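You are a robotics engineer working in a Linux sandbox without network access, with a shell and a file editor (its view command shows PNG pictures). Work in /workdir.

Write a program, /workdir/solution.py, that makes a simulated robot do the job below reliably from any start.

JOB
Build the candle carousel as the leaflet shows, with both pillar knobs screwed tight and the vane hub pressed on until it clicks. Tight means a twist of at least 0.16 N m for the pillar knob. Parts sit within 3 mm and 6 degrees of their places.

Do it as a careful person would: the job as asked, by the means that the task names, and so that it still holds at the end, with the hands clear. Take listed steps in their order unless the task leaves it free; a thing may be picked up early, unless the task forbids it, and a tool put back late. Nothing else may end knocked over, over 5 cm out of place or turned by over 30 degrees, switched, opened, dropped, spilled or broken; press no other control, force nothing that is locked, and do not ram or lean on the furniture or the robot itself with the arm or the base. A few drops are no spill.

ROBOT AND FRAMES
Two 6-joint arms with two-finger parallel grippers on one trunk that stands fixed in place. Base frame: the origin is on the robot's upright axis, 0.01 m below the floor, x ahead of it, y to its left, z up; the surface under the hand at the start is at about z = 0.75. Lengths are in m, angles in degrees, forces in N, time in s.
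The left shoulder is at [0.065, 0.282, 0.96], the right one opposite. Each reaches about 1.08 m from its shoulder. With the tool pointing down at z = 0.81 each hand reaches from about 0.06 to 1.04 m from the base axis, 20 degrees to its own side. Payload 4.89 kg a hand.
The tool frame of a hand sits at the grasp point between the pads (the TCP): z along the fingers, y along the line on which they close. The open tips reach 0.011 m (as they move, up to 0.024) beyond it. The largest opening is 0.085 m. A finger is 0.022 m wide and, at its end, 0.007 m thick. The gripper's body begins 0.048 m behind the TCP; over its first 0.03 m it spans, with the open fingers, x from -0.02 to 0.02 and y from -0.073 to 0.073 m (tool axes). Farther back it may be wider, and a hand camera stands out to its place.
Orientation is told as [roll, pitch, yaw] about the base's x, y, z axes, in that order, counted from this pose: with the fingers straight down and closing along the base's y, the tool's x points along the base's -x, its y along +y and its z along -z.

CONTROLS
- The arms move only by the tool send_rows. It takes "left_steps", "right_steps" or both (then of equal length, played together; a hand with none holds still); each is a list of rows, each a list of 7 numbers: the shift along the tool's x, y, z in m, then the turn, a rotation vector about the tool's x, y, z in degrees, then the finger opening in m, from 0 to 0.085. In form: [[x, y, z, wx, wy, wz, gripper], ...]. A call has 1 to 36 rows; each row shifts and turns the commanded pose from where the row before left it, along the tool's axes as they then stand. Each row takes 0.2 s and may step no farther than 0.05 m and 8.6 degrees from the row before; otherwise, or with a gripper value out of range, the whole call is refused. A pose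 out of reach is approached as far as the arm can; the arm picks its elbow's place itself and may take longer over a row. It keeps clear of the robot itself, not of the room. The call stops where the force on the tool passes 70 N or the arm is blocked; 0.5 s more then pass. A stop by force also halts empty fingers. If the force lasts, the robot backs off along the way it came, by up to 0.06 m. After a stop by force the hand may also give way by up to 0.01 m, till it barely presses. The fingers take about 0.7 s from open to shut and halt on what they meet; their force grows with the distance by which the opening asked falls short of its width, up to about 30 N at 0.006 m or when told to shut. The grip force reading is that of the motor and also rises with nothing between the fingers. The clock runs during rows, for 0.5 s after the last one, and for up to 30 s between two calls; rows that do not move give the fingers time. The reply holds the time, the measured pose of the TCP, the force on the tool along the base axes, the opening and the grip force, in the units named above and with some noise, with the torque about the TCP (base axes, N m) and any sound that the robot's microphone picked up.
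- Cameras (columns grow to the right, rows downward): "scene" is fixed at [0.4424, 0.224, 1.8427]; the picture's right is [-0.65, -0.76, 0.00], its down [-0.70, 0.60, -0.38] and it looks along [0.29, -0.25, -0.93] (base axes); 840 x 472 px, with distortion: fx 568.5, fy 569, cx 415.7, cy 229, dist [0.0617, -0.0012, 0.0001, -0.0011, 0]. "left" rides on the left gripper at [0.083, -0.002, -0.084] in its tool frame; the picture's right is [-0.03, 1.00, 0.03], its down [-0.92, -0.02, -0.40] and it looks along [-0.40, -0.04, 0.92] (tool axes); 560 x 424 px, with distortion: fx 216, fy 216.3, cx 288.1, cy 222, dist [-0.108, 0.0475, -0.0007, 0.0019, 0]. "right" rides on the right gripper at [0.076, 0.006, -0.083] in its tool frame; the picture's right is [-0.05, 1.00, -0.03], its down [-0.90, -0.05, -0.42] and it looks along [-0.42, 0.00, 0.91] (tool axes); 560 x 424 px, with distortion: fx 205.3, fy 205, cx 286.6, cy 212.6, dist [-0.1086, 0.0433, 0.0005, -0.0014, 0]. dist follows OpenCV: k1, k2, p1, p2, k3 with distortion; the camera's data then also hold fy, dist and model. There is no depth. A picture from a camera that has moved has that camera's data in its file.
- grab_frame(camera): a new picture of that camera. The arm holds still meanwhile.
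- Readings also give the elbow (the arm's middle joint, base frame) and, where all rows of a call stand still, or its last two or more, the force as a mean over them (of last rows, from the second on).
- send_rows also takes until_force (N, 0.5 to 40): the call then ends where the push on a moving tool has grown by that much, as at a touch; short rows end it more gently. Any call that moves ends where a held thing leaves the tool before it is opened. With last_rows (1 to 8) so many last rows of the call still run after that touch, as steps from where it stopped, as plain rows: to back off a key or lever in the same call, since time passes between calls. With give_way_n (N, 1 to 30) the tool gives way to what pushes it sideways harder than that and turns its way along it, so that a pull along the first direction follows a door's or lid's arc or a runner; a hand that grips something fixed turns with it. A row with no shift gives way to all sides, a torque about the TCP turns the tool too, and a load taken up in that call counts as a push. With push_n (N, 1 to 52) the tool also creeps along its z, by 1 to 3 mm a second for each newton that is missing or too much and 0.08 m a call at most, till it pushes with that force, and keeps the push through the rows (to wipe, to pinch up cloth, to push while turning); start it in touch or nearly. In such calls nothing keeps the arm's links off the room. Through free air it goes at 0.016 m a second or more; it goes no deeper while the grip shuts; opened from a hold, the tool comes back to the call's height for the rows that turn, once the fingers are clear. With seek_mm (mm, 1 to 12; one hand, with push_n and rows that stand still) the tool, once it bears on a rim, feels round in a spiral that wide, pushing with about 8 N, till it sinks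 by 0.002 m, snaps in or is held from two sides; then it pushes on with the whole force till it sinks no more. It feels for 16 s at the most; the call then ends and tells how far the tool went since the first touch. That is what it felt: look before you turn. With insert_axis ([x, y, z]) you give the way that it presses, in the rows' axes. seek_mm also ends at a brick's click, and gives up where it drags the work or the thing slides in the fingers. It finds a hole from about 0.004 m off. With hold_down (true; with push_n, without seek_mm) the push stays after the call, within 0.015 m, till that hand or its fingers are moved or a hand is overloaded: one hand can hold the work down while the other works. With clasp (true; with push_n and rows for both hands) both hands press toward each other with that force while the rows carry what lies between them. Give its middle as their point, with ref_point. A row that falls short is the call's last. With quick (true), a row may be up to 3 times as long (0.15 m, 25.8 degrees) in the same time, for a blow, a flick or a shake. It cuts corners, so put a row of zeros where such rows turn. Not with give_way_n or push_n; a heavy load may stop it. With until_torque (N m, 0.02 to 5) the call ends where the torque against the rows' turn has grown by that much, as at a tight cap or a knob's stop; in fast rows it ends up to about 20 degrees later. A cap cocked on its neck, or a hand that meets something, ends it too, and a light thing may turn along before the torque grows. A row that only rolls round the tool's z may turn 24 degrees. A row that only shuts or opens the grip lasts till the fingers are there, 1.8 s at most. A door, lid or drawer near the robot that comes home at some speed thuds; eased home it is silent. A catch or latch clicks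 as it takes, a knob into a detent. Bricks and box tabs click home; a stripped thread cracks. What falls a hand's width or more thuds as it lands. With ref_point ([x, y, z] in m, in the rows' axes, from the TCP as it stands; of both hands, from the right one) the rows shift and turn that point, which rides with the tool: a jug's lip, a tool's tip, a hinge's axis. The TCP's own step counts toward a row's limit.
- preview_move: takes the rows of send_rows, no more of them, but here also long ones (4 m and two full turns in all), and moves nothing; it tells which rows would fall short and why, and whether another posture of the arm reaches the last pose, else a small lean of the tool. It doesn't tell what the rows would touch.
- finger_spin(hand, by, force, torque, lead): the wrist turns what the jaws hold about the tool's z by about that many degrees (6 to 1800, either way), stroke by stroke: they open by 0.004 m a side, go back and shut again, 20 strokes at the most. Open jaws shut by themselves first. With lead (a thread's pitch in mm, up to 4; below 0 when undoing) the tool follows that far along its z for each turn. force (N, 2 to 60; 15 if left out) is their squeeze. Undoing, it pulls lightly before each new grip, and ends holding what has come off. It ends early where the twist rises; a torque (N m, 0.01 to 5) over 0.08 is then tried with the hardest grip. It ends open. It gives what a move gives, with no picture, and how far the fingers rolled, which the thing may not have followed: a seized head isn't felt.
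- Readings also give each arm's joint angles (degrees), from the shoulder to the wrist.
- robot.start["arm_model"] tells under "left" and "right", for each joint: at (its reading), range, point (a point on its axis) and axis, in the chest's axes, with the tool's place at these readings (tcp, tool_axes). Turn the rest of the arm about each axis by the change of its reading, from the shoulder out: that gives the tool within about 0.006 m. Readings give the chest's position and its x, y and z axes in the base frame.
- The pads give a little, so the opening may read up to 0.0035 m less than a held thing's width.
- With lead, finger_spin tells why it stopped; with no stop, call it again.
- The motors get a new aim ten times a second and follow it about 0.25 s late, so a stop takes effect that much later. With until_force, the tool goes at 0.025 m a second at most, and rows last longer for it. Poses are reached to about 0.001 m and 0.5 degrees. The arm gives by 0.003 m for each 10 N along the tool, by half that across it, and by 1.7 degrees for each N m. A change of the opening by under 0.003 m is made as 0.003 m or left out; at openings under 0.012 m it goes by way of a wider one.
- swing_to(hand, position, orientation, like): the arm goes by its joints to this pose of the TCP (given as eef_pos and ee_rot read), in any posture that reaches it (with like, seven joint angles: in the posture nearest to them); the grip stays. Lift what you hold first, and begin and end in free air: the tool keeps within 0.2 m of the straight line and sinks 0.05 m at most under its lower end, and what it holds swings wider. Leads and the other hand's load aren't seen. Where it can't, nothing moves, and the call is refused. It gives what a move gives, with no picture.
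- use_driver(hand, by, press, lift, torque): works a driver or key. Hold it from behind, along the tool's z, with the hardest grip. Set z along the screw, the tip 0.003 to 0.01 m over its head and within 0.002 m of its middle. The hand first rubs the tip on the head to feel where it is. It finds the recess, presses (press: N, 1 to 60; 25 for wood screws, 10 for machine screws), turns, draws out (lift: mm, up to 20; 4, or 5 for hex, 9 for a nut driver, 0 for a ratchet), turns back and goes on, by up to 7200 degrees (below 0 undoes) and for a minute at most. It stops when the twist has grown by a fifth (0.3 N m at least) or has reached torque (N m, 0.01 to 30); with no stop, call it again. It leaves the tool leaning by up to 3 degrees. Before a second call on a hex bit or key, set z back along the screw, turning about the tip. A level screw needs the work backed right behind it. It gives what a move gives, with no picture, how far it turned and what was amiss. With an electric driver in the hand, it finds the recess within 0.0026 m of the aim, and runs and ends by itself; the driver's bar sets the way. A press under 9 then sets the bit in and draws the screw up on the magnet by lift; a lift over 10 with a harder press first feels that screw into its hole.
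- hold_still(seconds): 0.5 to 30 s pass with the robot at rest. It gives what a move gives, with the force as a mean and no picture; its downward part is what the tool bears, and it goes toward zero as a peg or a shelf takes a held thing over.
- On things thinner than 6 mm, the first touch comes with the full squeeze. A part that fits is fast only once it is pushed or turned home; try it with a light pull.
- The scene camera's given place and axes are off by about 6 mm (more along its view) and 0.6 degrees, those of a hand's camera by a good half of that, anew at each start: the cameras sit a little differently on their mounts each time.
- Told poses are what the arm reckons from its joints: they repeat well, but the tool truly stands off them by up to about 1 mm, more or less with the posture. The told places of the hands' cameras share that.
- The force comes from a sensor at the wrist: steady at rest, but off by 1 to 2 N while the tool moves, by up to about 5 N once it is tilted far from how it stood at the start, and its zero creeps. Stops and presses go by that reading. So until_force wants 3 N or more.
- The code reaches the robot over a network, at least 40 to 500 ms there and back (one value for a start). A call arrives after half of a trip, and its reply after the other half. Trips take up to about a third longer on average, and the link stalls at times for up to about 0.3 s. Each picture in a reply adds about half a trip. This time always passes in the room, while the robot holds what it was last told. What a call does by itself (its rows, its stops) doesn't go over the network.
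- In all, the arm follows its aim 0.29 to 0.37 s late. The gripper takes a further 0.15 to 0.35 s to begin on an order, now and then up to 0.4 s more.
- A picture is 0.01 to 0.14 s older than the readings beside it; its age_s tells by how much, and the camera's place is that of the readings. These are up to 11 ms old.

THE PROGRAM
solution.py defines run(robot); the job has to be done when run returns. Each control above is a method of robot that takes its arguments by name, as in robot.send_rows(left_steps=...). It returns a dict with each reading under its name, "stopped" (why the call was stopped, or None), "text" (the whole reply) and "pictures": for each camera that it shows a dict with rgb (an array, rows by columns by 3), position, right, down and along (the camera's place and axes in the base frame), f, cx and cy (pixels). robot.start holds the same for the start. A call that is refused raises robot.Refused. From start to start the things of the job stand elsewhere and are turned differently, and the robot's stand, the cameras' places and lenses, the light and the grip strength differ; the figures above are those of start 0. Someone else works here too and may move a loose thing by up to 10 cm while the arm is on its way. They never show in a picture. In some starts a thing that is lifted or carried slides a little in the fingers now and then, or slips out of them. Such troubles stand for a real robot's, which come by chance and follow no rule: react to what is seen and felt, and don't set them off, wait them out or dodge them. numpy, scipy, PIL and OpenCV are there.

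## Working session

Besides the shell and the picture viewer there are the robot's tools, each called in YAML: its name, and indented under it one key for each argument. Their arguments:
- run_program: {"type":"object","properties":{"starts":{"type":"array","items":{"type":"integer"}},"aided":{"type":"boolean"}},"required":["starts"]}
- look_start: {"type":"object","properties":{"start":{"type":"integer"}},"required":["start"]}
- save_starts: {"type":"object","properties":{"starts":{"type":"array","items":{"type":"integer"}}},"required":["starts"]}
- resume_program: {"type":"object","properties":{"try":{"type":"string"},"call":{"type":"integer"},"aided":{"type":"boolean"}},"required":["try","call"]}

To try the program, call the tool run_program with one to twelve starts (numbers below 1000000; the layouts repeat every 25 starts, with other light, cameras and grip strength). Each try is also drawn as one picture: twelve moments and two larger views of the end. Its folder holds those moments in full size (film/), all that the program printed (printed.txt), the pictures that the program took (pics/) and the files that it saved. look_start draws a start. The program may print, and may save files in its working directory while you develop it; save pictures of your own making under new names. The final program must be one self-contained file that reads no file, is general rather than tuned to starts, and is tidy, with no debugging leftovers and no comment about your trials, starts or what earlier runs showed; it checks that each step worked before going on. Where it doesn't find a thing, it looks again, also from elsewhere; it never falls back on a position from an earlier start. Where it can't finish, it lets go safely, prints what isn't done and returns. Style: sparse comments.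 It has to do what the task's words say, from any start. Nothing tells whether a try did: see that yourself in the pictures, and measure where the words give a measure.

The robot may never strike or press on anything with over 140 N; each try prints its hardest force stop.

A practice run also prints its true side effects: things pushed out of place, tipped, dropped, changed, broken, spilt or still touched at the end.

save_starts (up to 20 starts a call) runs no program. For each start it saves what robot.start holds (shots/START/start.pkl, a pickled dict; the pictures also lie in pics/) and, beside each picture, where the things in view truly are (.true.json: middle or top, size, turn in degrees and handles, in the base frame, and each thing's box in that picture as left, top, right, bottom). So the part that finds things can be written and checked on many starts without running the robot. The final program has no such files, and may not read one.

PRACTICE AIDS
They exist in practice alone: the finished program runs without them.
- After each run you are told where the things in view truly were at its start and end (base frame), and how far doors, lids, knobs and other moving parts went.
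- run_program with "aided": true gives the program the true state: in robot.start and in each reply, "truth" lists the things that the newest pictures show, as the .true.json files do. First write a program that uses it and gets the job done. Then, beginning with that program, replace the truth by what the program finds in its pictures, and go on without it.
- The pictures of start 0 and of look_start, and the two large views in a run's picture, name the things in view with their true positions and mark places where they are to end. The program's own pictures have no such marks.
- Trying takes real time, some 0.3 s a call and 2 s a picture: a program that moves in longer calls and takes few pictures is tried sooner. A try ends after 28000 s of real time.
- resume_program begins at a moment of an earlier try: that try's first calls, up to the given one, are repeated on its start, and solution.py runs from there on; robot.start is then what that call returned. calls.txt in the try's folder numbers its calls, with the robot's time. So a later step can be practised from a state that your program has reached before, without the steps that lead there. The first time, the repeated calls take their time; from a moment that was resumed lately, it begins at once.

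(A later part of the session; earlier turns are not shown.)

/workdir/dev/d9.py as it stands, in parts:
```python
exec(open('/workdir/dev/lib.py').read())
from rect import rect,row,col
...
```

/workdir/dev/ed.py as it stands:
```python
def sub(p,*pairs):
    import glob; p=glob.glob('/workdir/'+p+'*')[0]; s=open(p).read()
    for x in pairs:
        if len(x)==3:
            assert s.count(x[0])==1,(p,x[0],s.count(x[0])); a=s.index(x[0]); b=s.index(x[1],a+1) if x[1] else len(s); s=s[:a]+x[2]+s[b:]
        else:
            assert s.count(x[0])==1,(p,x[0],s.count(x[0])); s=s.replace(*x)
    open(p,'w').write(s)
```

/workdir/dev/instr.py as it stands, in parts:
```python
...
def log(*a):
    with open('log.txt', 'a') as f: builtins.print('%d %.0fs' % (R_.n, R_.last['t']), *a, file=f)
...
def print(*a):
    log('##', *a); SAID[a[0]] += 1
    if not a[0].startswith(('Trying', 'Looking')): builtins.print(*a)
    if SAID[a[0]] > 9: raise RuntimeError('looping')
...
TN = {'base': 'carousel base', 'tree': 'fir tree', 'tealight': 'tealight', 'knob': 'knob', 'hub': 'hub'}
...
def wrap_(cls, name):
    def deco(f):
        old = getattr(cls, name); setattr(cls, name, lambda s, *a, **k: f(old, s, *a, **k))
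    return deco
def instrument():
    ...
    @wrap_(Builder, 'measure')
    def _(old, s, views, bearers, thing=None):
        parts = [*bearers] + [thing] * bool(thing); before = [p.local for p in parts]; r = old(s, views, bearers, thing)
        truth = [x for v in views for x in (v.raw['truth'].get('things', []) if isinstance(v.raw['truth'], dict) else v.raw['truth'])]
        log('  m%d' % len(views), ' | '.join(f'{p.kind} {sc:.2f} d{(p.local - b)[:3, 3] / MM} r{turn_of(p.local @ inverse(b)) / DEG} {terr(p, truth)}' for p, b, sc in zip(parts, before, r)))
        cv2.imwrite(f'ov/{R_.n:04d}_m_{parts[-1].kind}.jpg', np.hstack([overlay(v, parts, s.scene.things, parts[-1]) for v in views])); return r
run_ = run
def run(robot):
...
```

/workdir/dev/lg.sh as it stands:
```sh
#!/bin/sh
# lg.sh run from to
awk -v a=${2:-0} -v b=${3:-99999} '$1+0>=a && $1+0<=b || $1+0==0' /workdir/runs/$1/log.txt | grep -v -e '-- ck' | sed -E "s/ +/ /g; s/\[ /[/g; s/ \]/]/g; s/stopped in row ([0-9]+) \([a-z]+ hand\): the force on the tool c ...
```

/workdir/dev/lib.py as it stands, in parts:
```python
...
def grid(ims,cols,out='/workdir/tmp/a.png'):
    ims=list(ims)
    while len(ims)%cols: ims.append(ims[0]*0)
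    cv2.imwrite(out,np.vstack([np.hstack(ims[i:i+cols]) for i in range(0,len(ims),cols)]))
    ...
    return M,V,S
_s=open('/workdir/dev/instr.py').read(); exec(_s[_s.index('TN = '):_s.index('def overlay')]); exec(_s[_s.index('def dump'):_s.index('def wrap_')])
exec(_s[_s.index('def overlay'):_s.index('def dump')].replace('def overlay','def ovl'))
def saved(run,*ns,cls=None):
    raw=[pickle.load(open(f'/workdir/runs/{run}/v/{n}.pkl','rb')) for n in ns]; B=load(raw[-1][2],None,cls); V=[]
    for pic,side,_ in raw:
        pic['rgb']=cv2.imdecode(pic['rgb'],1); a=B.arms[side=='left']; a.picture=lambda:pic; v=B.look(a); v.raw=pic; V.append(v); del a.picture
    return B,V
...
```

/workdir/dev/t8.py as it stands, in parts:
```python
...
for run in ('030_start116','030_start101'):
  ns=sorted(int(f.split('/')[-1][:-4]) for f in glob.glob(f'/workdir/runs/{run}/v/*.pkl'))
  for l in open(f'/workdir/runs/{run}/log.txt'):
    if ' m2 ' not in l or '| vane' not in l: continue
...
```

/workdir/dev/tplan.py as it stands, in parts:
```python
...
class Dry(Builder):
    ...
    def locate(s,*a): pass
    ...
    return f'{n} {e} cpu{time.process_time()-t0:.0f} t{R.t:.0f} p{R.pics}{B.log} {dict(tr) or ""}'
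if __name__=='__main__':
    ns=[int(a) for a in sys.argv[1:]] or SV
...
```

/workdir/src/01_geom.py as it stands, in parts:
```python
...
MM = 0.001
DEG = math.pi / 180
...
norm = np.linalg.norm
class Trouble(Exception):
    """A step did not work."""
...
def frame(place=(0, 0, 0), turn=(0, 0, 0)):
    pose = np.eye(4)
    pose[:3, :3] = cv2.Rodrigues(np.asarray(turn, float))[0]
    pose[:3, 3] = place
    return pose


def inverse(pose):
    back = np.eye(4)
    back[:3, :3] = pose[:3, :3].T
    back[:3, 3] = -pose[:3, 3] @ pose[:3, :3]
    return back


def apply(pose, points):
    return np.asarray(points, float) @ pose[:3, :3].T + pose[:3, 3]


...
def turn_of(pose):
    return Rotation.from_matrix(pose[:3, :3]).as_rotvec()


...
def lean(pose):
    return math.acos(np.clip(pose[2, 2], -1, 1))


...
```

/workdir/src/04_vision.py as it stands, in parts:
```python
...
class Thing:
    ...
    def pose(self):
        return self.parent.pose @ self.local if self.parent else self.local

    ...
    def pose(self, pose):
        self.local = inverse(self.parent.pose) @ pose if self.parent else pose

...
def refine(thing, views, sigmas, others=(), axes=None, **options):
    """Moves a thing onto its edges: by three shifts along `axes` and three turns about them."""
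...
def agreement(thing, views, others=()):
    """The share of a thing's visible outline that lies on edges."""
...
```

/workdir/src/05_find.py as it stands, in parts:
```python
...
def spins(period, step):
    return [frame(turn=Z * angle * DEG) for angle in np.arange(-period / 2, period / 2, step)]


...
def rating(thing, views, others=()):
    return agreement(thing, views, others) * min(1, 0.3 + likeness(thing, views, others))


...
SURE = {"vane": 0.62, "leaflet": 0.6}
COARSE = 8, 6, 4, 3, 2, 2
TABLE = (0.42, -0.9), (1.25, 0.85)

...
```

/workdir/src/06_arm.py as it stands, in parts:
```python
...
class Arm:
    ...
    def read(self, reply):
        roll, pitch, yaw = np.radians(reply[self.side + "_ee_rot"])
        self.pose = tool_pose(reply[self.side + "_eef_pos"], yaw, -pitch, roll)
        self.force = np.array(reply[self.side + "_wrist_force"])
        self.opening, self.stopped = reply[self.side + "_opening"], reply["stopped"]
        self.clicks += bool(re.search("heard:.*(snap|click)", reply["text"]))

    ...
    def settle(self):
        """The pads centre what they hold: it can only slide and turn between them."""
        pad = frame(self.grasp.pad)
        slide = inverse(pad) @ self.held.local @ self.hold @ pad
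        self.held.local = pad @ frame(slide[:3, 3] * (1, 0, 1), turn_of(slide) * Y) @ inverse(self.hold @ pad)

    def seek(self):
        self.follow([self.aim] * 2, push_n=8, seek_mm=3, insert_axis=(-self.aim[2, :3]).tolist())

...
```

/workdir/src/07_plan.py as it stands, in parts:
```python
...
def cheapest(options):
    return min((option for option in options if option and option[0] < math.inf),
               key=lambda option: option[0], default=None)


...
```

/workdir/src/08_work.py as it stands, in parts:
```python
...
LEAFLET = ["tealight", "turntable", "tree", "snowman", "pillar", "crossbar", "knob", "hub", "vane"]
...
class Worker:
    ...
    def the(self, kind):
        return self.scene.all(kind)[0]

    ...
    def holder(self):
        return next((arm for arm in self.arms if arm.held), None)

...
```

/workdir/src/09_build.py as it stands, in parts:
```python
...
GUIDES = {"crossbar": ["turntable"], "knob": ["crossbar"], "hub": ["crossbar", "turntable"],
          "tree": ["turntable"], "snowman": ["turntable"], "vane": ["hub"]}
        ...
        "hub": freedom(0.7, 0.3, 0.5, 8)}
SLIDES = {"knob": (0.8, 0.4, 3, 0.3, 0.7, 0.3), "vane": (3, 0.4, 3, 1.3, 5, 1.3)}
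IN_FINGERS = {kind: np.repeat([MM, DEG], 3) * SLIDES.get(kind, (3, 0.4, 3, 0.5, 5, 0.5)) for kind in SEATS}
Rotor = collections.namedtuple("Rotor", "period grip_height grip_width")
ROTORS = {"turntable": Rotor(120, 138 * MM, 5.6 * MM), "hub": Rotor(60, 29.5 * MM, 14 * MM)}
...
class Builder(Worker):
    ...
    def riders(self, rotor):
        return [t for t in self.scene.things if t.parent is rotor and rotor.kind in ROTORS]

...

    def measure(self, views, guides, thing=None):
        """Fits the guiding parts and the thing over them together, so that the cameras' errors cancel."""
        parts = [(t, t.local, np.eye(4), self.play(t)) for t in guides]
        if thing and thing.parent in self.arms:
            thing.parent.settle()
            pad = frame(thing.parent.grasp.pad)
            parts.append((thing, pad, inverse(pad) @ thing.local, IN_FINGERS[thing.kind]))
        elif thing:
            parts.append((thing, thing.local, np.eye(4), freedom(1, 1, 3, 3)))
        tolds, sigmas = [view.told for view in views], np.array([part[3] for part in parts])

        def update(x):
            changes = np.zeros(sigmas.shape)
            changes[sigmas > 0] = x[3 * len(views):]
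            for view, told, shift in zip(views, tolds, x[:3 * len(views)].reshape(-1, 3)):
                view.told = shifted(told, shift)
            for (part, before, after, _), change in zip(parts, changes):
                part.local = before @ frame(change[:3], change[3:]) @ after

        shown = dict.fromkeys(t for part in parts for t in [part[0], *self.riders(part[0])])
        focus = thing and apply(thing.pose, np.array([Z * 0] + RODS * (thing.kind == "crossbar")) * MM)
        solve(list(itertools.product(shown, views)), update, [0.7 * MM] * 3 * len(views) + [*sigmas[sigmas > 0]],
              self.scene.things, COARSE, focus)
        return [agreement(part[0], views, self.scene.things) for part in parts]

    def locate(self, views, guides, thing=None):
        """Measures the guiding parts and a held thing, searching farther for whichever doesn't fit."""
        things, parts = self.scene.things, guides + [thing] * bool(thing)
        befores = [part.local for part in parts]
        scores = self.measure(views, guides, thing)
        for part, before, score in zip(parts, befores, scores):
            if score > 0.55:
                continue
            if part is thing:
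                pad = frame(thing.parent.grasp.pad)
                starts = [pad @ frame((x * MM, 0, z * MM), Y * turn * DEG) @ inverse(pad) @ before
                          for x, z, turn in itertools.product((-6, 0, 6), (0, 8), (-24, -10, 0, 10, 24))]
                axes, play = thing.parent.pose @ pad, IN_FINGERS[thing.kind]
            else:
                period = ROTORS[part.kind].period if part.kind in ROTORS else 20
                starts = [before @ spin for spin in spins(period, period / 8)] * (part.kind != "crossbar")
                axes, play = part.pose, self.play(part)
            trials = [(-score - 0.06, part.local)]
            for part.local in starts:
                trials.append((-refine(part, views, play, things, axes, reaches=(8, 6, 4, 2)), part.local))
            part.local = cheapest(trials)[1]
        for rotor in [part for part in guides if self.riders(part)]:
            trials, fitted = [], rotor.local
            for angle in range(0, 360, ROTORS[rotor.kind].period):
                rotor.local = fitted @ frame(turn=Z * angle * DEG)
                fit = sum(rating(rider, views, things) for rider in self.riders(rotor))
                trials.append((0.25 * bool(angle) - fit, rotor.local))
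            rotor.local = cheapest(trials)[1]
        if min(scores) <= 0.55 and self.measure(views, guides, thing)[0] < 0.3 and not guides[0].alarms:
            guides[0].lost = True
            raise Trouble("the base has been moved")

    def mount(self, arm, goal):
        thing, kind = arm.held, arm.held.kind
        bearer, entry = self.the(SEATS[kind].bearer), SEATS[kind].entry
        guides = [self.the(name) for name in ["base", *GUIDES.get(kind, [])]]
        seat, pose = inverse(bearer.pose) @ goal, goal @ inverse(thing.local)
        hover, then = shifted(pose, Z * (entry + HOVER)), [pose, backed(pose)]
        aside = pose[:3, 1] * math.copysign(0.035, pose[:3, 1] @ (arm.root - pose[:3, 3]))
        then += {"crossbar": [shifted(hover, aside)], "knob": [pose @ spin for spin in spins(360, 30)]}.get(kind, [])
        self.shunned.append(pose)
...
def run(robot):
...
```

View /workdir/tmp/a.png

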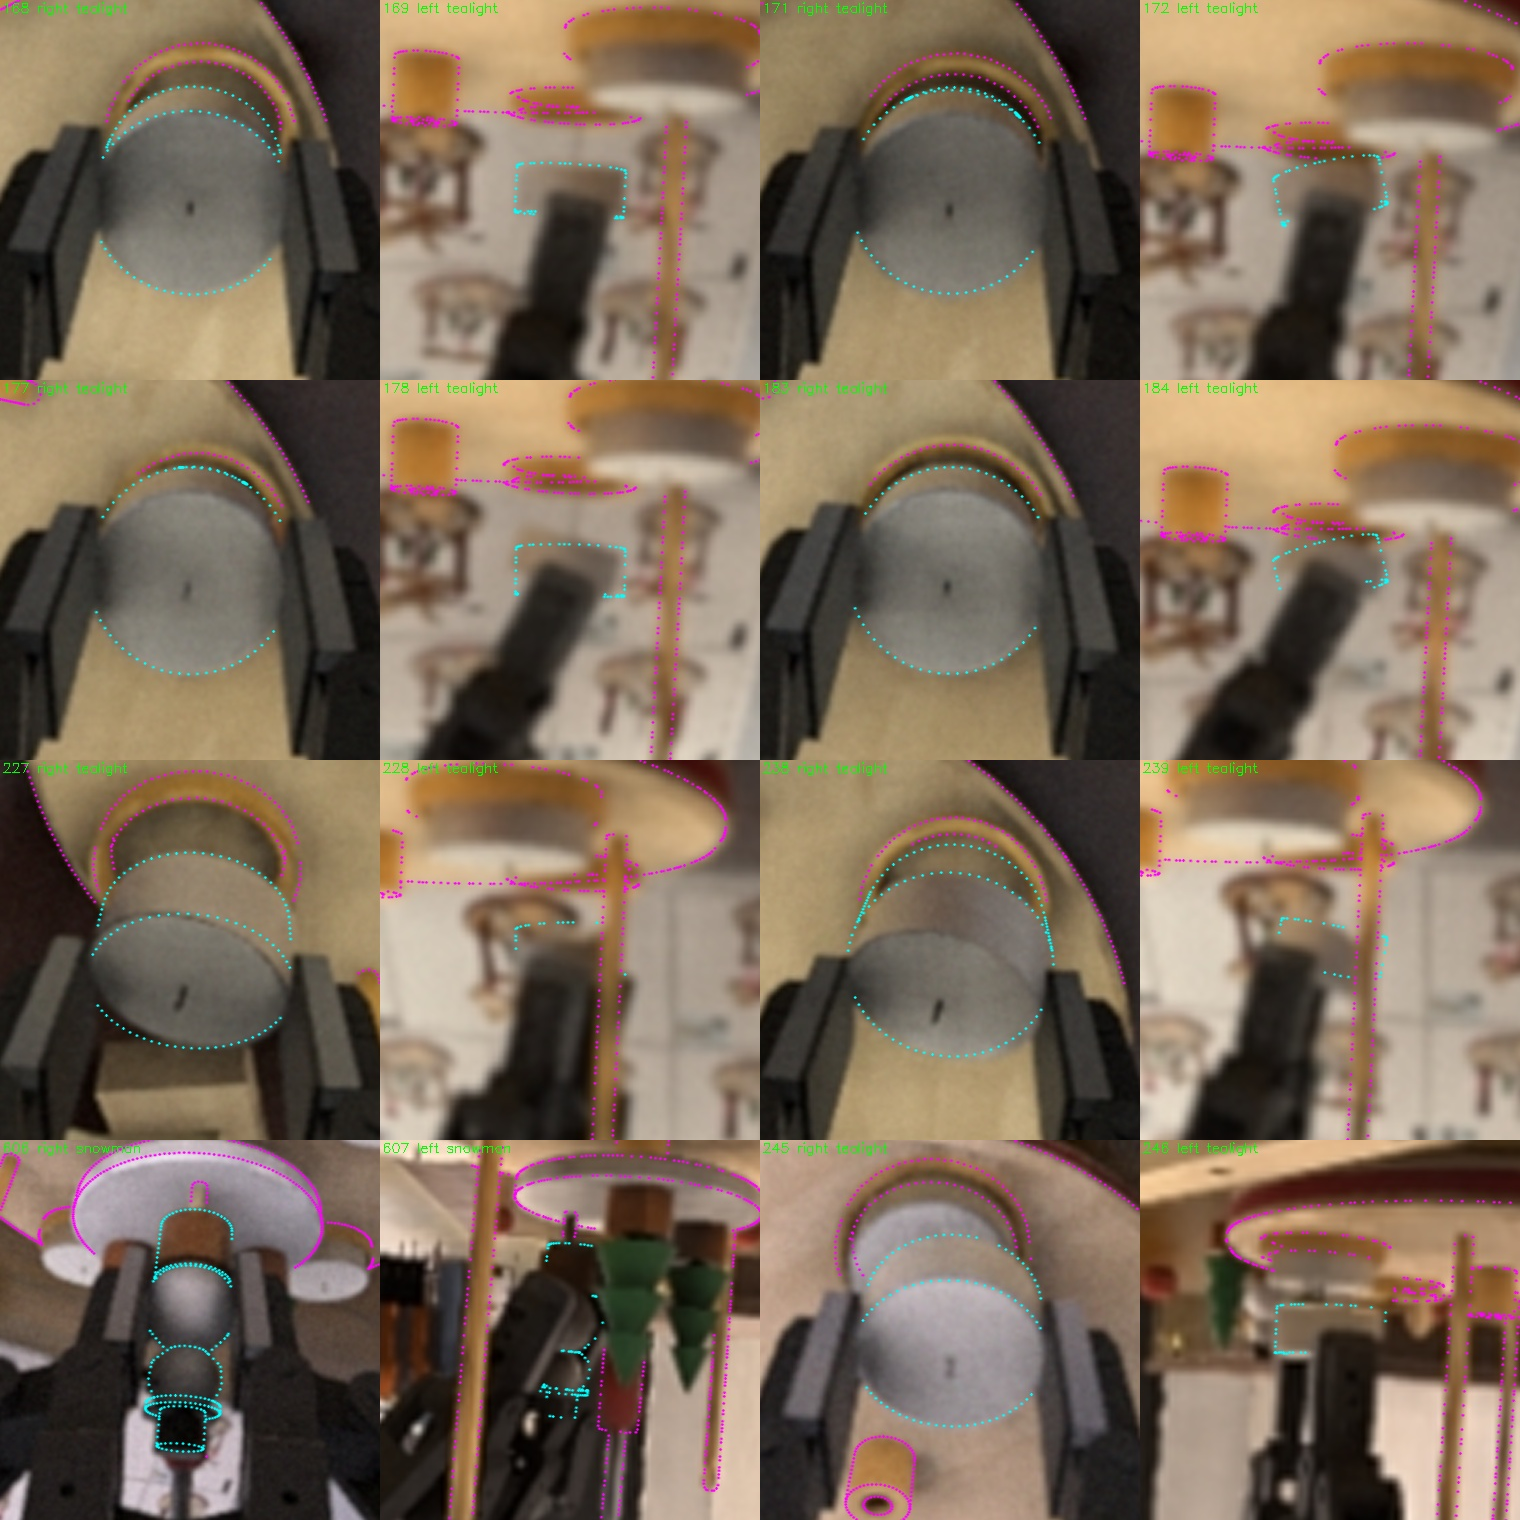

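```bash
cd /workdir && cat > dev/tb.py <<'EOF'
exec(open('/workdir/dev/lib.py').read())
import multiprocessing as mp
def truths(V): return [x for v in V for x in (v.raw['truth'].get('things', []) if isinstance(v.raw['truth'], dict) else v.raw['truth'])]
def err(t,T):
    c=[x for x in T if x['name'].endswith(TN.get(t.kind,t.kind))]; mid=apply(t.pose,Z*.078) if t.kind=='base' else t.middle
    if not c: return None
    x=min(c,key=lambda x:norm(mid-x['centre'])); e=(mid-x['centre'])/MM
    return None if norm(e)>25 else (e,x['tilt'])
def one(run):
    ns=sorted(int(f.split('/')[-1][:-4]) for f in glob.glob(f'/workdir/runs/{run}/v/*.pkl')); out=[]; last=0; local=None
    for l in open(f'/workdir/runs/{run}/log.txt'):
        if 'PICK' in l: local=None
        if ' m2 ' not in l or int(l.split()[0])==last: continue
        n=last=int(l.split()[0]); B,V=saved(run,*ns[ns.index(n)-1:ns.index(n)+1]); a=B.holder()
        if not a: continue
        t=a.held; G=[B.the(k) for k in ['base',*GUIDES.get(t.kind,[])]]
        if local is not None: t.local=local
        before=t.local; t0=time.process_time()
        try: B.locate(V,G,t)
        except Trouble: continue
        local=t.local; T=truths(V); e,eb=err(t,T),err(G[0],T); pad=frame(a.grasp.pad); ch=inverse(pad)@t.local@a.hold@pad
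        out.append((run[-3:],n,t.kind,agreement(t,V,B.scene.things),None if not(e and eb) else e[0]-eb[0],lean(t.pose)/DEG-(e[1] if e else np.nan),(a.pose[:3,:3]@ch[:3,3]/MM).round(1),round(turn_of(ch)[1]/DEG,1),time.process_time()-t0))
    return out
if __name__=='__main__':
    runs=[r.split('/')[-1] for p in sys.argv[1:] for r in sorted(glob.glob('/workdir/runs/'+p+'*'))]
    O=sum(mp.get_context('fork').Pool(2).map(one,runs),[])
    for k in LEAFLET:
        o=[x for x in O if x[2]==k]; E=np.array([x[4] for x in o if x[4] is not None]).reshape(-1,3); xy=norm(E[:,:2],axis=1); r=np.array([x[7] for x in o])
        print(f'{k:9} n{len(o)} score {np.mean([x[3] for x in o]):.3f} rot rms {r.std():.1f} max {abs(r).max():.1f} cpu {np.mean([x[8] for x in o]):.2f}', f'xy mean {xy.mean():.2f} max {xy.max():.1f} z {E[:,2].mean():.1f}+-{E[:,2].std():.1f} tilt {np.nanmean([abs(x[5]) for x in o]):.1f}' if len(E) else '')
    for x in O:
        if x[3]<.5 or abs(x[7])>7 or x[4] is not None and norm(x[4][:2])>2: print(*x[:3],'%.2f'%x[3],None if x[4] is None else x[4].round(1),'%.1f'%x[5],*x[6:8])
EOF
cd dev; time python3 tb.py 038 030_start101 030_start116
```

```text
tealight  n82 score 0.668 rot rms 10.3 max 39.9 cpu 0.19 xy mean 1.18 max 7.4 z 0.3+-1.5 tilt 3.3
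turntable n16 score 0.705 rot rms 0.6 max 1.4 cpu 0.15 xy mean 0.59 max 1.4 z 0.0+-1.5 tilt 0.6
tree      n32 score 0.673 rot rms 1.5 max 5.5 cpu 0.21 xy mean 0.76 max 2.9 z 0.1+-0.5 tilt 0.8
snowman   n16 score 0.635 rot rms 0.9 max 2.2 cpu 0.35 xy mean 0.93 max 3.8 z 0.1+-0.7 tilt 0.6
pillar    n33 score 0.698 rot rms 0.9 max 2.3 cpu 0.15 xy mean 0.88 max 3.6 z 0.3+-0.6 tilt 0.7
crossbar  n21 score 0.748 rot rms 0.3 max 0.6 cpu 0.31 xy mean 1.01 max 2.2 z -0.1+-0.4 tilt 0.5
knob      n32 score 0.701 rot rms 0.2 max 0.4 cpu 0.16 
hub       n14 score 0.788 rot rms 0.4 max 0.8 cpu 0.39 
vane      n92 score 0.721 rot rms 0.8 max 2.4 cpu 0.40 xy mean 0.77 max 1.8 z 0.2+-0.6 tilt 1.0
104 172 tealight 0.60 [ 0.7 -1.  -2.7] 12.6 [-1.3  0.8 -4.2] -12.7
104 179 tealight 0.63 [-1.1 -0.8  0. ] -7.6 [-4.2 -0.9 -1.1] -18.1
104 182 tealight 0.57 [-1.1 -0.4  3.3] -18.0 [-4.6 -1.   3. ] -18.1
104 191 tealight 0.60 [-1.1 -0.8  5.2] -17.4 [-4.9 -1.   4.9] -18.7
104 203 tealight 0.59 [-0.8 -0.9  1.8] 0.7 [-2.4 -0.8  1.3] -20.5
110 172 tealight 0.56 None nan [-0.1  3.4 -1.7] -13.9
110 178 tealight 0.58 None nan [-0.1  4.6  2.1] -15.4
110 184 tealight 0.52 None nan [-0.2  5.   1.6] -31.6
110 191 tealight 0.58 None nan [-0.1  4.2  4. ] -32.7
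110 197 tealight 0.62 None nan [-0.2  3.7 -7.8] -39.9
110 228 tealight 0.50 None nan [-0.2  0.7 -2.5] 3.5
110 233 tealight 0.60 None nan [ 0.  -3.8 -7.1] -23.5
110 239 tealight 0.40 None nan [1.4 6.7 0.3] -15.7
110 242 tealight 0.52 None nan [ 1.1  5.3 -5.2] -26.1
110 249 tealight 0.48 None nan [  5.7   9.6 -18.4] -28.1
110 252 tealight 0.55 None nan [  7.6  15.8 -19.2] -28.7
110 323 tree 0.65 [-2.9  0.5 -0. ] 5.3 [-2.3  0.3  0.1] -5.5
110 486 pillar 0.53 [-1.4  3.3  1.1] -0.2 [-1.6  2.5  1.8] 2.3
110 497 pillar 0.65 [-1.1  1.9  1.1] -0.4 [-1.1  1.9  1.7] -0.5
112 413 pillar 0.66 [-1.8  1.  -0.6] -0.8 [-1.3  1.1  0.3] -1.5
114 448 crossbar 0.81 [2.1 0.5 0.5] 0.9 [-0.1  0.3  0.7] 0.3
118 264 tealight 0.56 [-3.9  0.1  3.3] 4.0 [-2.7 -0.9  3.1] 7.3
118 276 tealight 0.62 [-7.2 -1.6  5. ] 30.3 [-11.   -3.7   3.6] -26.5
118 607 snowman 0.52 [ 2.6  2.8 -1.8] 0.0 [ 1.9  1.9 -1.1] 0.4
real	0m54.171s
user	1m43.063s
sys	0m0.347s
```

```bash
cd /workdir && cat > tmp/e.py <<'EOF'
import sys; sys.path.insert(0,'/workdir/dev')
from ed import sub
sub('src/05', ("COARSE = 8, 6, 4, 3, 2, 2\n", "COARSE, FINE = (8, 6, 4, 3, 2, 2), (3, 2, 2)\n"))
sub('src/09',
 ("def measure(self, views, guides, thing=None):", "def measure(self, views, guides, thing=None, reaches=COARSE):"),
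 ("            thing.parent.settle()\n", ""),
 ("self.scene.things, COARSE, focus)", "self.scene.things, reaches, focus)"),
 ("    def locate(self, views, guides, thing=None):", "    def mount(", '''    def locate(self, views, guides, thing=None):
        """Measures the guiding parts, searching farther for any that doesn't fit, and then a held thing."""
        things, befores = self.scene.things, [part.local for part in guides]
        scores = self.measure(views, guides)
        for part, before, score in zip(guides, befores, scores):
            if score < 0.55 and part.kind != "crossbar":
                period = ROTORS[part.kind].period if part.kind in ROTORS else 20
                axes, trials = part.pose, [(-score - 0.06, part.local)]
                for part.local in [before @ spin for spin in spins(period, period / 8)]:
                    trials.append((-refine(part, views, self.play(part), things, axes, reaches=(8, 6, 4, 2)), part.local))
                part.local = cheapest(trials)[1]
        for rotor in [part for part in guides if self.riders(part)]:
            trials, fitted = [], rotor.local
            for angle in range(0, 360, ROTORS[rotor.kind].period):
                rotor.local = fitted @ frame(turn=Z * angle * DEG)
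                fit = sum(rating(rider, views, things) for rider in self.riders(rotor))
                trials.append((0.25 * bool(angle) - fit, rotor.local))
            rotor.local = cheapest(trials)[1]
        if thing:
            self.find_in_fingers(views, thing)
        if thing or min(scores) < 0.55:
            scores = self.measure(views, guides, thing, FINE)
        if scores[0] < 0.3 and not guides[0].alarms:
            guides[0].lost = True
            raise Trouble("the base has been moved")

    def find_in_fingers(self, views, thing):
        """Tries the ways in which a held thing may have slid. The farther, the better it has to fit."""
        arm, play, trials = thing.parent, IN_FINGERS[thing.kind], []
        arm.settle()
        pad = frame(arm.grasp.pad)
        before, down = inverse(pad) @ thing.local, -arm.pose[2, :3] * (1, 0, 1)
        near = [frame(down * by * MM, Y * turn * DEG) for by in (0, 3, 6) for turn in (0, -4, 4)]
        far = [frame((x * MM, 0, z * MM), Y * turn * DEG)
               for x, z, turn in itertools.product((-6, 0, 6), (0, 8), (-24, -10, 0, 10, 24))]
        for starts, reaches in ((near, FINE), (near[:1], COARSE), (far, COARSE)):
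            for start in starts if starts is not far or cheapest(trials)[0] > -0.5 else []:
                thing.local = pad @ start @ before
                score = refine(thing, views, play, self.scene.things, arm.pose @ pad, reaches=reaches)
                slide = inverse(pad) @ thing.local @ inverse(before)
                trials.append((0.025 * norm([*slide[:3, 3], *turn_of(slide)] / play) - score, thing.local))
        thing.local = cheapest(trials)[1]

'''))
sub('dev/instr.py', ("    def _(old, s, views, bearers, thing=None):\n        parts = [*bearers] + [thing] * bool(thing); before = [p.local for p in parts]; r = old(s, views, bearers, thing)\n",
 '''    def _(old, s, views, bearers, thing=None, *a):
        return old(s, views, bearers, thing, *a) if INLOC else told(old, s, views, bearers, thing, *a)
    @wrap_(Builder, 'locate')
    def _(old, s, *a):
        INLOC.append(1)
        try: told(old, s, *a)
        finally: INLOC.pop()
    INLOC = []
    def told(old, s, views, bearers, thing=None, *a):
        parts = [*bearers] + [thing] * bool(thing); before = [p.local for p in parts]; r0 = old(s, views, bearers, thing, *a); r = r0 or [agreement(p, views, s.scene.things) for p in parts]
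'''), ("for v in views])); return r\nrun_", "for v in views])); return r0\nrun_"))
EOF
python3 tmp/e.py; cd dev; time python3 tb.py 038 030_start101 030_start116
```

```text
tealight  n82 score 0.672 rot rms 3.0 max 18.9 cpu 0.32 xy mean 1.07 max 3.3 z -0.4+-1.5 tilt 1.3
turntable n16 score 0.708 rot rms 0.6 max 1.5 cpu 0.43 xy mean 0.66 max 1.5 z 0.3+-0.7 tilt 0.6
tree      n32 score 0.677 rot rms 0.6 max 3.1 cpu 0.44 xy mean 0.68 max 1.3 z 0.0+-0.6 tilt 0.6
snowman   n16 score 0.647 rot rms 1.9 max 5.0 cpu 0.57 xy mean 0.74 max 1.5 z 0.2+-0.4 tilt 0.6
pillar    n33 score 0.702 rot rms 1.0 max 3.1 cpu 0.31 xy mean 0.88 max 2.8 z 0.3+-0.6 tilt 0.8
crossbar  n21 score 0.750 rot rms 0.3 max 0.6 cpu 0.60 xy mean 0.99 max 2.1 z -0.1+-0.5 tilt 0.6
knob      n32 score 0.701 rot rms 0.2 max 0.5 cpu 0.34 
hub       n14 score 0.786 rot rms 0.4 max 0.8 cpu 0.72 
vane      n92 score 0.727 rot rms 0.9 max 2.5 cpu 0.65 xy mean 0.83 max 2.5 z 0.3+-0.6 tilt 1.1
104 172 tealight 0.65 [ 2.3 -2.1 -5.2] 0.1 [ 1.9 -1.3 -6.5] -0.2
104 179 tealight 0.55 [ 2.1 -0.1 -6.2] -1.7 [ 1.4  0.2 -7.5] -1.4
104 203 tealight 0.66 [-0.6 -1.1  1.6] -0.8 [-1.9 -1.1  1.1] -18.9
110 233 tealight 0.49 None nan [-0.5  1.  -3. ] 4.6
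110 239 tealight 0.40 None nan [ 0.2 -0.8 -1.5] 5.7
110 249 tealight 0.45 None nan [ 4.   7.2 -3.6] -3.1
110 252 tealight 0.41 None nan [ 4.1  7.6 -7.8] 3.4
110 721 vane 0.66 [ 2.1  1.2 -1.2] -1.4 [-0.1  0.5  0.3] 2.5
112 407 pillar 0.70 [-1.9  1.7  0.4] 2.7 [-1.8  1.1  0.2] -2.4
112 413 pillar 0.65 [-2.3  1.7 -0.9] 0.8 [-1.8  1.4 -0. ] -3.1
114 448 crossbar 0.83 [2.  0.4 0.8] 1.3 [-0.   0.3  1. ] 0.3
118 276 tealight 0.52 [-0.3  0.6  0.3] 1.2 [ 0.1 -0.3  0. ] 9.0
116 67 tealight 0.66 [ 2.9  1.6 -3.2] 0.2 [ 1.6  1.1 -4. ] 0.4
real	1m32.008s
user	2m53.368s
sys	0m0.222s
```

```bash
cd /workdir && sh dev/lg.sh 038_start104 160 207 | grep -v trim | cut -c1-200; cat > dev/tb1.py <<'EOF'
exec(open('/workdir/dev/tb.py').read().split("def one")[0])
ims=[]
for x in sys.argv[1:]:
    if '_' in x: run=x; ns=sorted(int(f.split('/')[-1][:-4]) for f in glob.glob(f'/workdir/runs/{run}/v/*.pkl')); continue
    n=int(x); B,V=saved(run,*ns[ns.index(n)-1:ns.index(n)+1]); a=B.holder(); t=a.held; G=[B.the(k) for k in ['base',*GUIDES.get(t.kind,[])]]
    t.local=inverse(a.hold); B.locate(V,G,t); print(n,err(t,truths(V)),err(G[0],truths(V)),agreement(t,V,B.scene.things))
    ims+=[ovl(v,G+[t],B.scene.things,t) for v in V]
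grid(ims,4)
EOF
python3 dev/tb1.py 038_start104 172 179 030_start116 67 038_start112 407
```

```text
160 opening 35.6
161 MOUNT tealight tool [0 11.9 -33.7]
168 m2 base .66 d[.3 .2 0] r[0 0 .5] err[-.7 -.1 0] | tealight .60 d[-.2 .3 .3] r[-.1 .9 0] err[.2 -.7 0] tilt 1.1/0
172 m2 base .65 d[.3 .4 0] err[-.4 .3 0] | tealight .60 d[-2.5 -.2 2.1] r[.1 -13.7 0] err[.3 -.7 -2.7] tilt 13.6/1
173 ## Trying again: the tealight or its seat has turned.
173 MOUNT tealight tool [-.1 24.7 11.8]
179 m2 base .69 d[0 -.1 0] err[-.4 .2 0] | tealight .63 d[1.4 0 -2.4] r[0 -5.4 .1] err[-1.5 -.7 0] tilt 5.4/13
182 m2 base .68 d[-.2 .1 0] err[-.6 .2 0] | tealight .57 d[2.1 0 -3] err[-1.7 -.2 3.3] tilt .0/18
187 send l {uf4.5} F [-.6 1.2 -1.3] g35.6 z803.1 STOP4
191 m2 base .66 d[-.1 -.3 0] err[-.7 -.1 0] | tealight .60 d[1.1 .1 -1.6] r[0 -.6 0] err[-1.8 -1 5.2] tilt .6/18
194 send l {uf4.5} F [-.1 .7 -.4] g35.6 z803.2 STOP4
195 send l SEEK F [-8 -5.5 11.4] g34.8 z797.9 
196 send l {uf7 gw2} F [-1 .8 -.7] g34.8 z797.8 STOP4
197 send l SEEK F [.6 5.1 5.5] g34.8 z797.9 
198 send l {uf7 gw2} F [0 1 -.4] g34.8 z797.8 STOP5
203 m2 base .68 d[1.4 5.2 0] r[0 0 .5] err[-.3 0 0] | tealight .59 d[-4.4 -.3 1.6] r[0 -1.8 0] err[-1 -.8 1.8] tilt 1.7/1
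205 send l {uf4.5} F [.9 1 -1.4] g34.8 z801.4 STOP7
206 send l SEEK F [-.2 6.3 6.5] g34.4 z797.8 
207 send l {uf7 gw2} F [-.2 1.9 .8] g34.4 z797.7 STOP3
207 release at [750.2 169.9 23.6] F [-.2 1.9 .8]
172 (array([ 1.8725, -1.7924, -5.2052]), 1) (array([-0.4509,  0.2941, -0.039 ]), 0) 0.6444729861787576
179 (array([-0.3204, -0.6247,  0.3948]), 13) (array([-0.4845,  0.1619, -0.039 ]), 0) 0.6300571215766685
67 (array([ 1.4992,  1.5861, -2.3717]), 2) (array([-0.8466,  0.273 , -0.1658]), 0) 0.6628062484012999
407 (array([-0.8808,  0.5721,  1.4363]), 0) (array([ 1.0629, -1.1412,  0.9911]), 0) 0.7048827098249288
```

View /workdir/tmp/a.png

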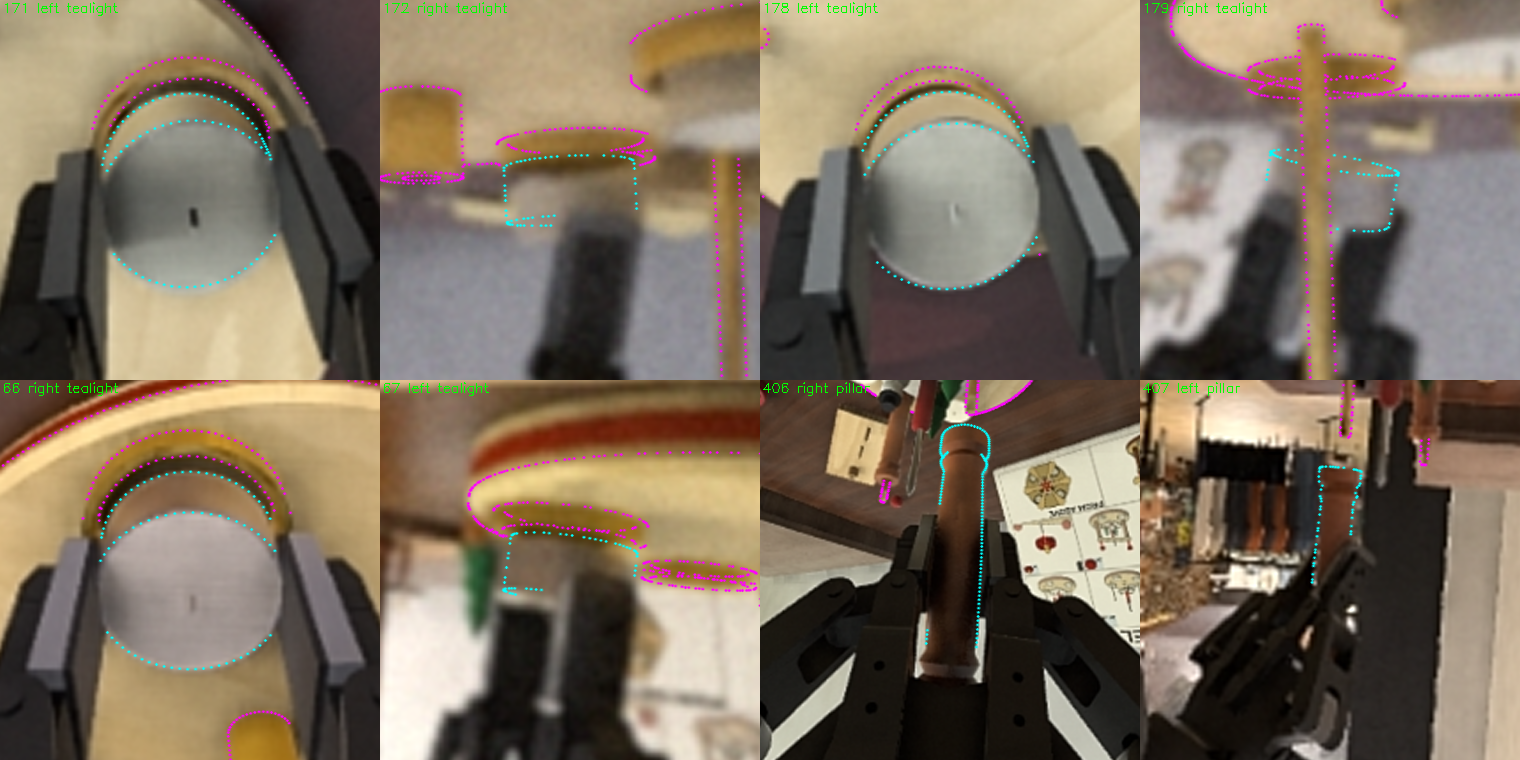

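```bash
cd /workdir && cat > tmp/e.py <<'EOF'
import sys; sys.path.insert(0,'/workdir/dev')
from ed import sub
sub('src/06', ("    def seek(self):", '''    def pads(self):
        """Axes between the pads, with z the way in which a held thing would sag."""
        return frame(self.grasp.pad, Y * math.atan2(-self.pose[2, 0], -self.pose[2, 2]))

    def seek(self):'''))
sub('src/09',
 ('''SLIDES = {"knob": (0.8, 0.4, 3, 0.3, 0.7, 0.3), "vane": (3, 0.4, 3, 1.3, 5, 1.3)}''', '''SLIDES = {"knob": (0.7, 0.4, 3, 0.3, 0.7, 0.3), "tealight": (0.5, 0.4, 3, 0.5, 2, 0.5), "vane": (2, 0.4, 3, 1.3, 5, 1.3)}'''),
 ("(3, 0.4, 3, 0.5, 5, 0.5))", "(1, 0.4, 3, 0.5, 3, 0.5))"),
 ("pad = frame(thing.parent.grasp.pad)", "pad = thing.parent.pads()"),
 ('''        pad = frame(arm.grasp.pad)
        before, down = inverse(pad) @ thing.local, -arm.pose[2, :3] * (1, 0, 1)
        near = [frame(down * by * MM,''', '''        pad = arm.pads()
        before = inverse(pad) @ thing.local
        near = [frame(Z * by * MM,'''))
sub('dev/tb.py', ("if x[3]<.5 or", "if x[3]<.5 or norm(x[6])>2.8 or"))
EOF
python3 tmp/e.py; cd dev; time python3 tb.py 038 030_start101 030_start116
```

```text
tealight  n82 score 0.672 rot rms 2.0 max 8.9 cpu 0.35 xy mean 0.92 max 4.6 z -0.8+-3.3 tilt 1.9
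turntable n16 score 0.708 rot rms 0.5 max 0.9 cpu 0.45 xy mean 0.62 max 1.3 z 0.2+-0.8 tilt 0.5
tree      n32 score 0.676 rot rms 0.5 max 2.6 cpu 0.45 xy mean 0.63 max 1.3 z 0.0+-0.5 tilt 0.6
snowman   n16 score 0.642 rot rms 0.8 max 1.8 cpu 0.57 xy mean 0.75 max 1.5 z 0.3+-0.5 tilt 0.6
pillar    n33 score 0.702 rot rms 1.0 max 2.7 cpu 0.32 xy mean 0.78 max 2.7 z 0.3+-0.6 tilt 0.7
crossbar  n21 score 0.750 rot rms 0.3 max 0.7 cpu 0.60 xy mean 0.99 max 2.1 z -0.1+-0.5 tilt 0.6
knob      n32 score 0.699 rot rms 0.2 max 0.5 cpu 0.33 
hub       n14 score 0.785 rot rms 0.4 max 0.8 cpu 0.69 
vane      n92 score 0.727 rot rms 0.9 max 2.6 cpu 0.65 xy mean 0.82 max 2.5 z 0.3+-0.6 tilt 1.1
104 141 tealight 0.65 None nan [ 1.5 -0.1 -2.4] 1.8
104 191 tealight 0.66 [ 0.8 -0.2 -6.5] -1.7 [-0.6  0.2 -7.2] -1.8
104 203 tealight 0.66 [ -4.6  -0.7 -19.9] 19.3 [ -2.6  -0.2 -20.9] 1.5
110 197 tealight 0.61 None nan [-0.2  1.3 -2.8] 0.9
110 233 tealight 0.49 None nan [-0.5  0.7 -2.8] 3.7
110 239 tealight 0.40 None nan [ 0.3 -0.5 -1.5] 5.2
110 242 tealight 0.43 None nan [ 0.2 -0.9 -2.4] 6.7
110 249 tealight 0.43 None nan [-0.5 -0.2 -2.1] 5.5
110 252 tealight 0.43 None nan [-0.2 -0.3 -1.5] 5.6
110 721 vane 0.66 [ 2.2  1.2 -1.2] -1.4 [-0.1  0.5  0.3] 2.6
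112 332 snowman 0.67 [ 0.2  0.1 -0.6] 1.0 [-1.5 -2.6  0.7] 1.5
112 407 pillar 0.70 [-1.6  1.4  0.4] 2.2 [-1.5  0.8  0.1] -1.9
112 413 pillar 0.66 [-2.1  1.6 -0.8] 0.4 [-1.7  1.3  0.1] -2.7
114 448 crossbar 0.83 [2.  0.5 0.8] 1.3 [-0.1  0.3  1. ] 0.3
118 276 tealight 0.53 [-0.3  0.6  0.4] 1.1 [ 0.1 -0.3  0.1] 8.9
118 665 pillar 0.76 [-0.6 -0.5  0.1] 0.7 [-2.9 -1.8  1.2] 0.5
118 668 pillar 0.74 [-0.1 -0.3  0.1] 0.0 [-2.7 -2.2 -0.1] 0.3
101 403 pillar 0.68 [-0.4  0.5  0.8] -0.2 [-0.6 -2.1  2.8] 0.2
101 407 pillar 0.68 [1.2 0.8 0.7] 0.1 [ 0.1 -2.5  3.6] -0.3
101 593 vane 0.75 [ 0.6 -0.4 -0.1] -0.4 [-0.9  0.3  4.8] 0.6
101 599 vane 0.68 [-0.  -0.3  0.9] 0.4 [-1.3  0.6  4.5] 0.3
101 625 vane 0.67 [0.4 0.3 0.2] 0.9 [-0.5  0.4  3.6] 1.6
101 629 vane 0.69 [ 0.5  0.3 -0.1] -0.7 [-0.4  0.   4.3] 1.8
116 169 tealight 0.74 None nan [-0.3 -0.7 -3.9] 1.2
116 175 tealight 0.74 None nan [-0.7 -0.4 -3.6] 1.3
116 207 tealight 0.70 None nan [-0.5 -0.1 -3.3] -0.7
116 267 tree 0.78 [-0.1 -0.   0.4] 0.1 [-1.6  0.6 -2.8] 1.6
116 271 tree 0.76 [ 1.1 -0.5  0.3] -0.8 [-0.9  0.3 -2.7] 0.6
116 352 snowman 0.70 [ 0.9  0.2 -0.1] 0.9 [-2.   0.9 -2. ] 1.1
116 423 pillar 0.70 [0.1 0.5 0.5] 0.1 [-0.5 -0.2  4.2] -0.1
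116 429 pillar 0.65 [0.8 0.1 0.3] 0.5 [-0.7  0.3  4.1] 0.4
real	1m33.831s
user	2m56.402s
sys	0m0.323s
```

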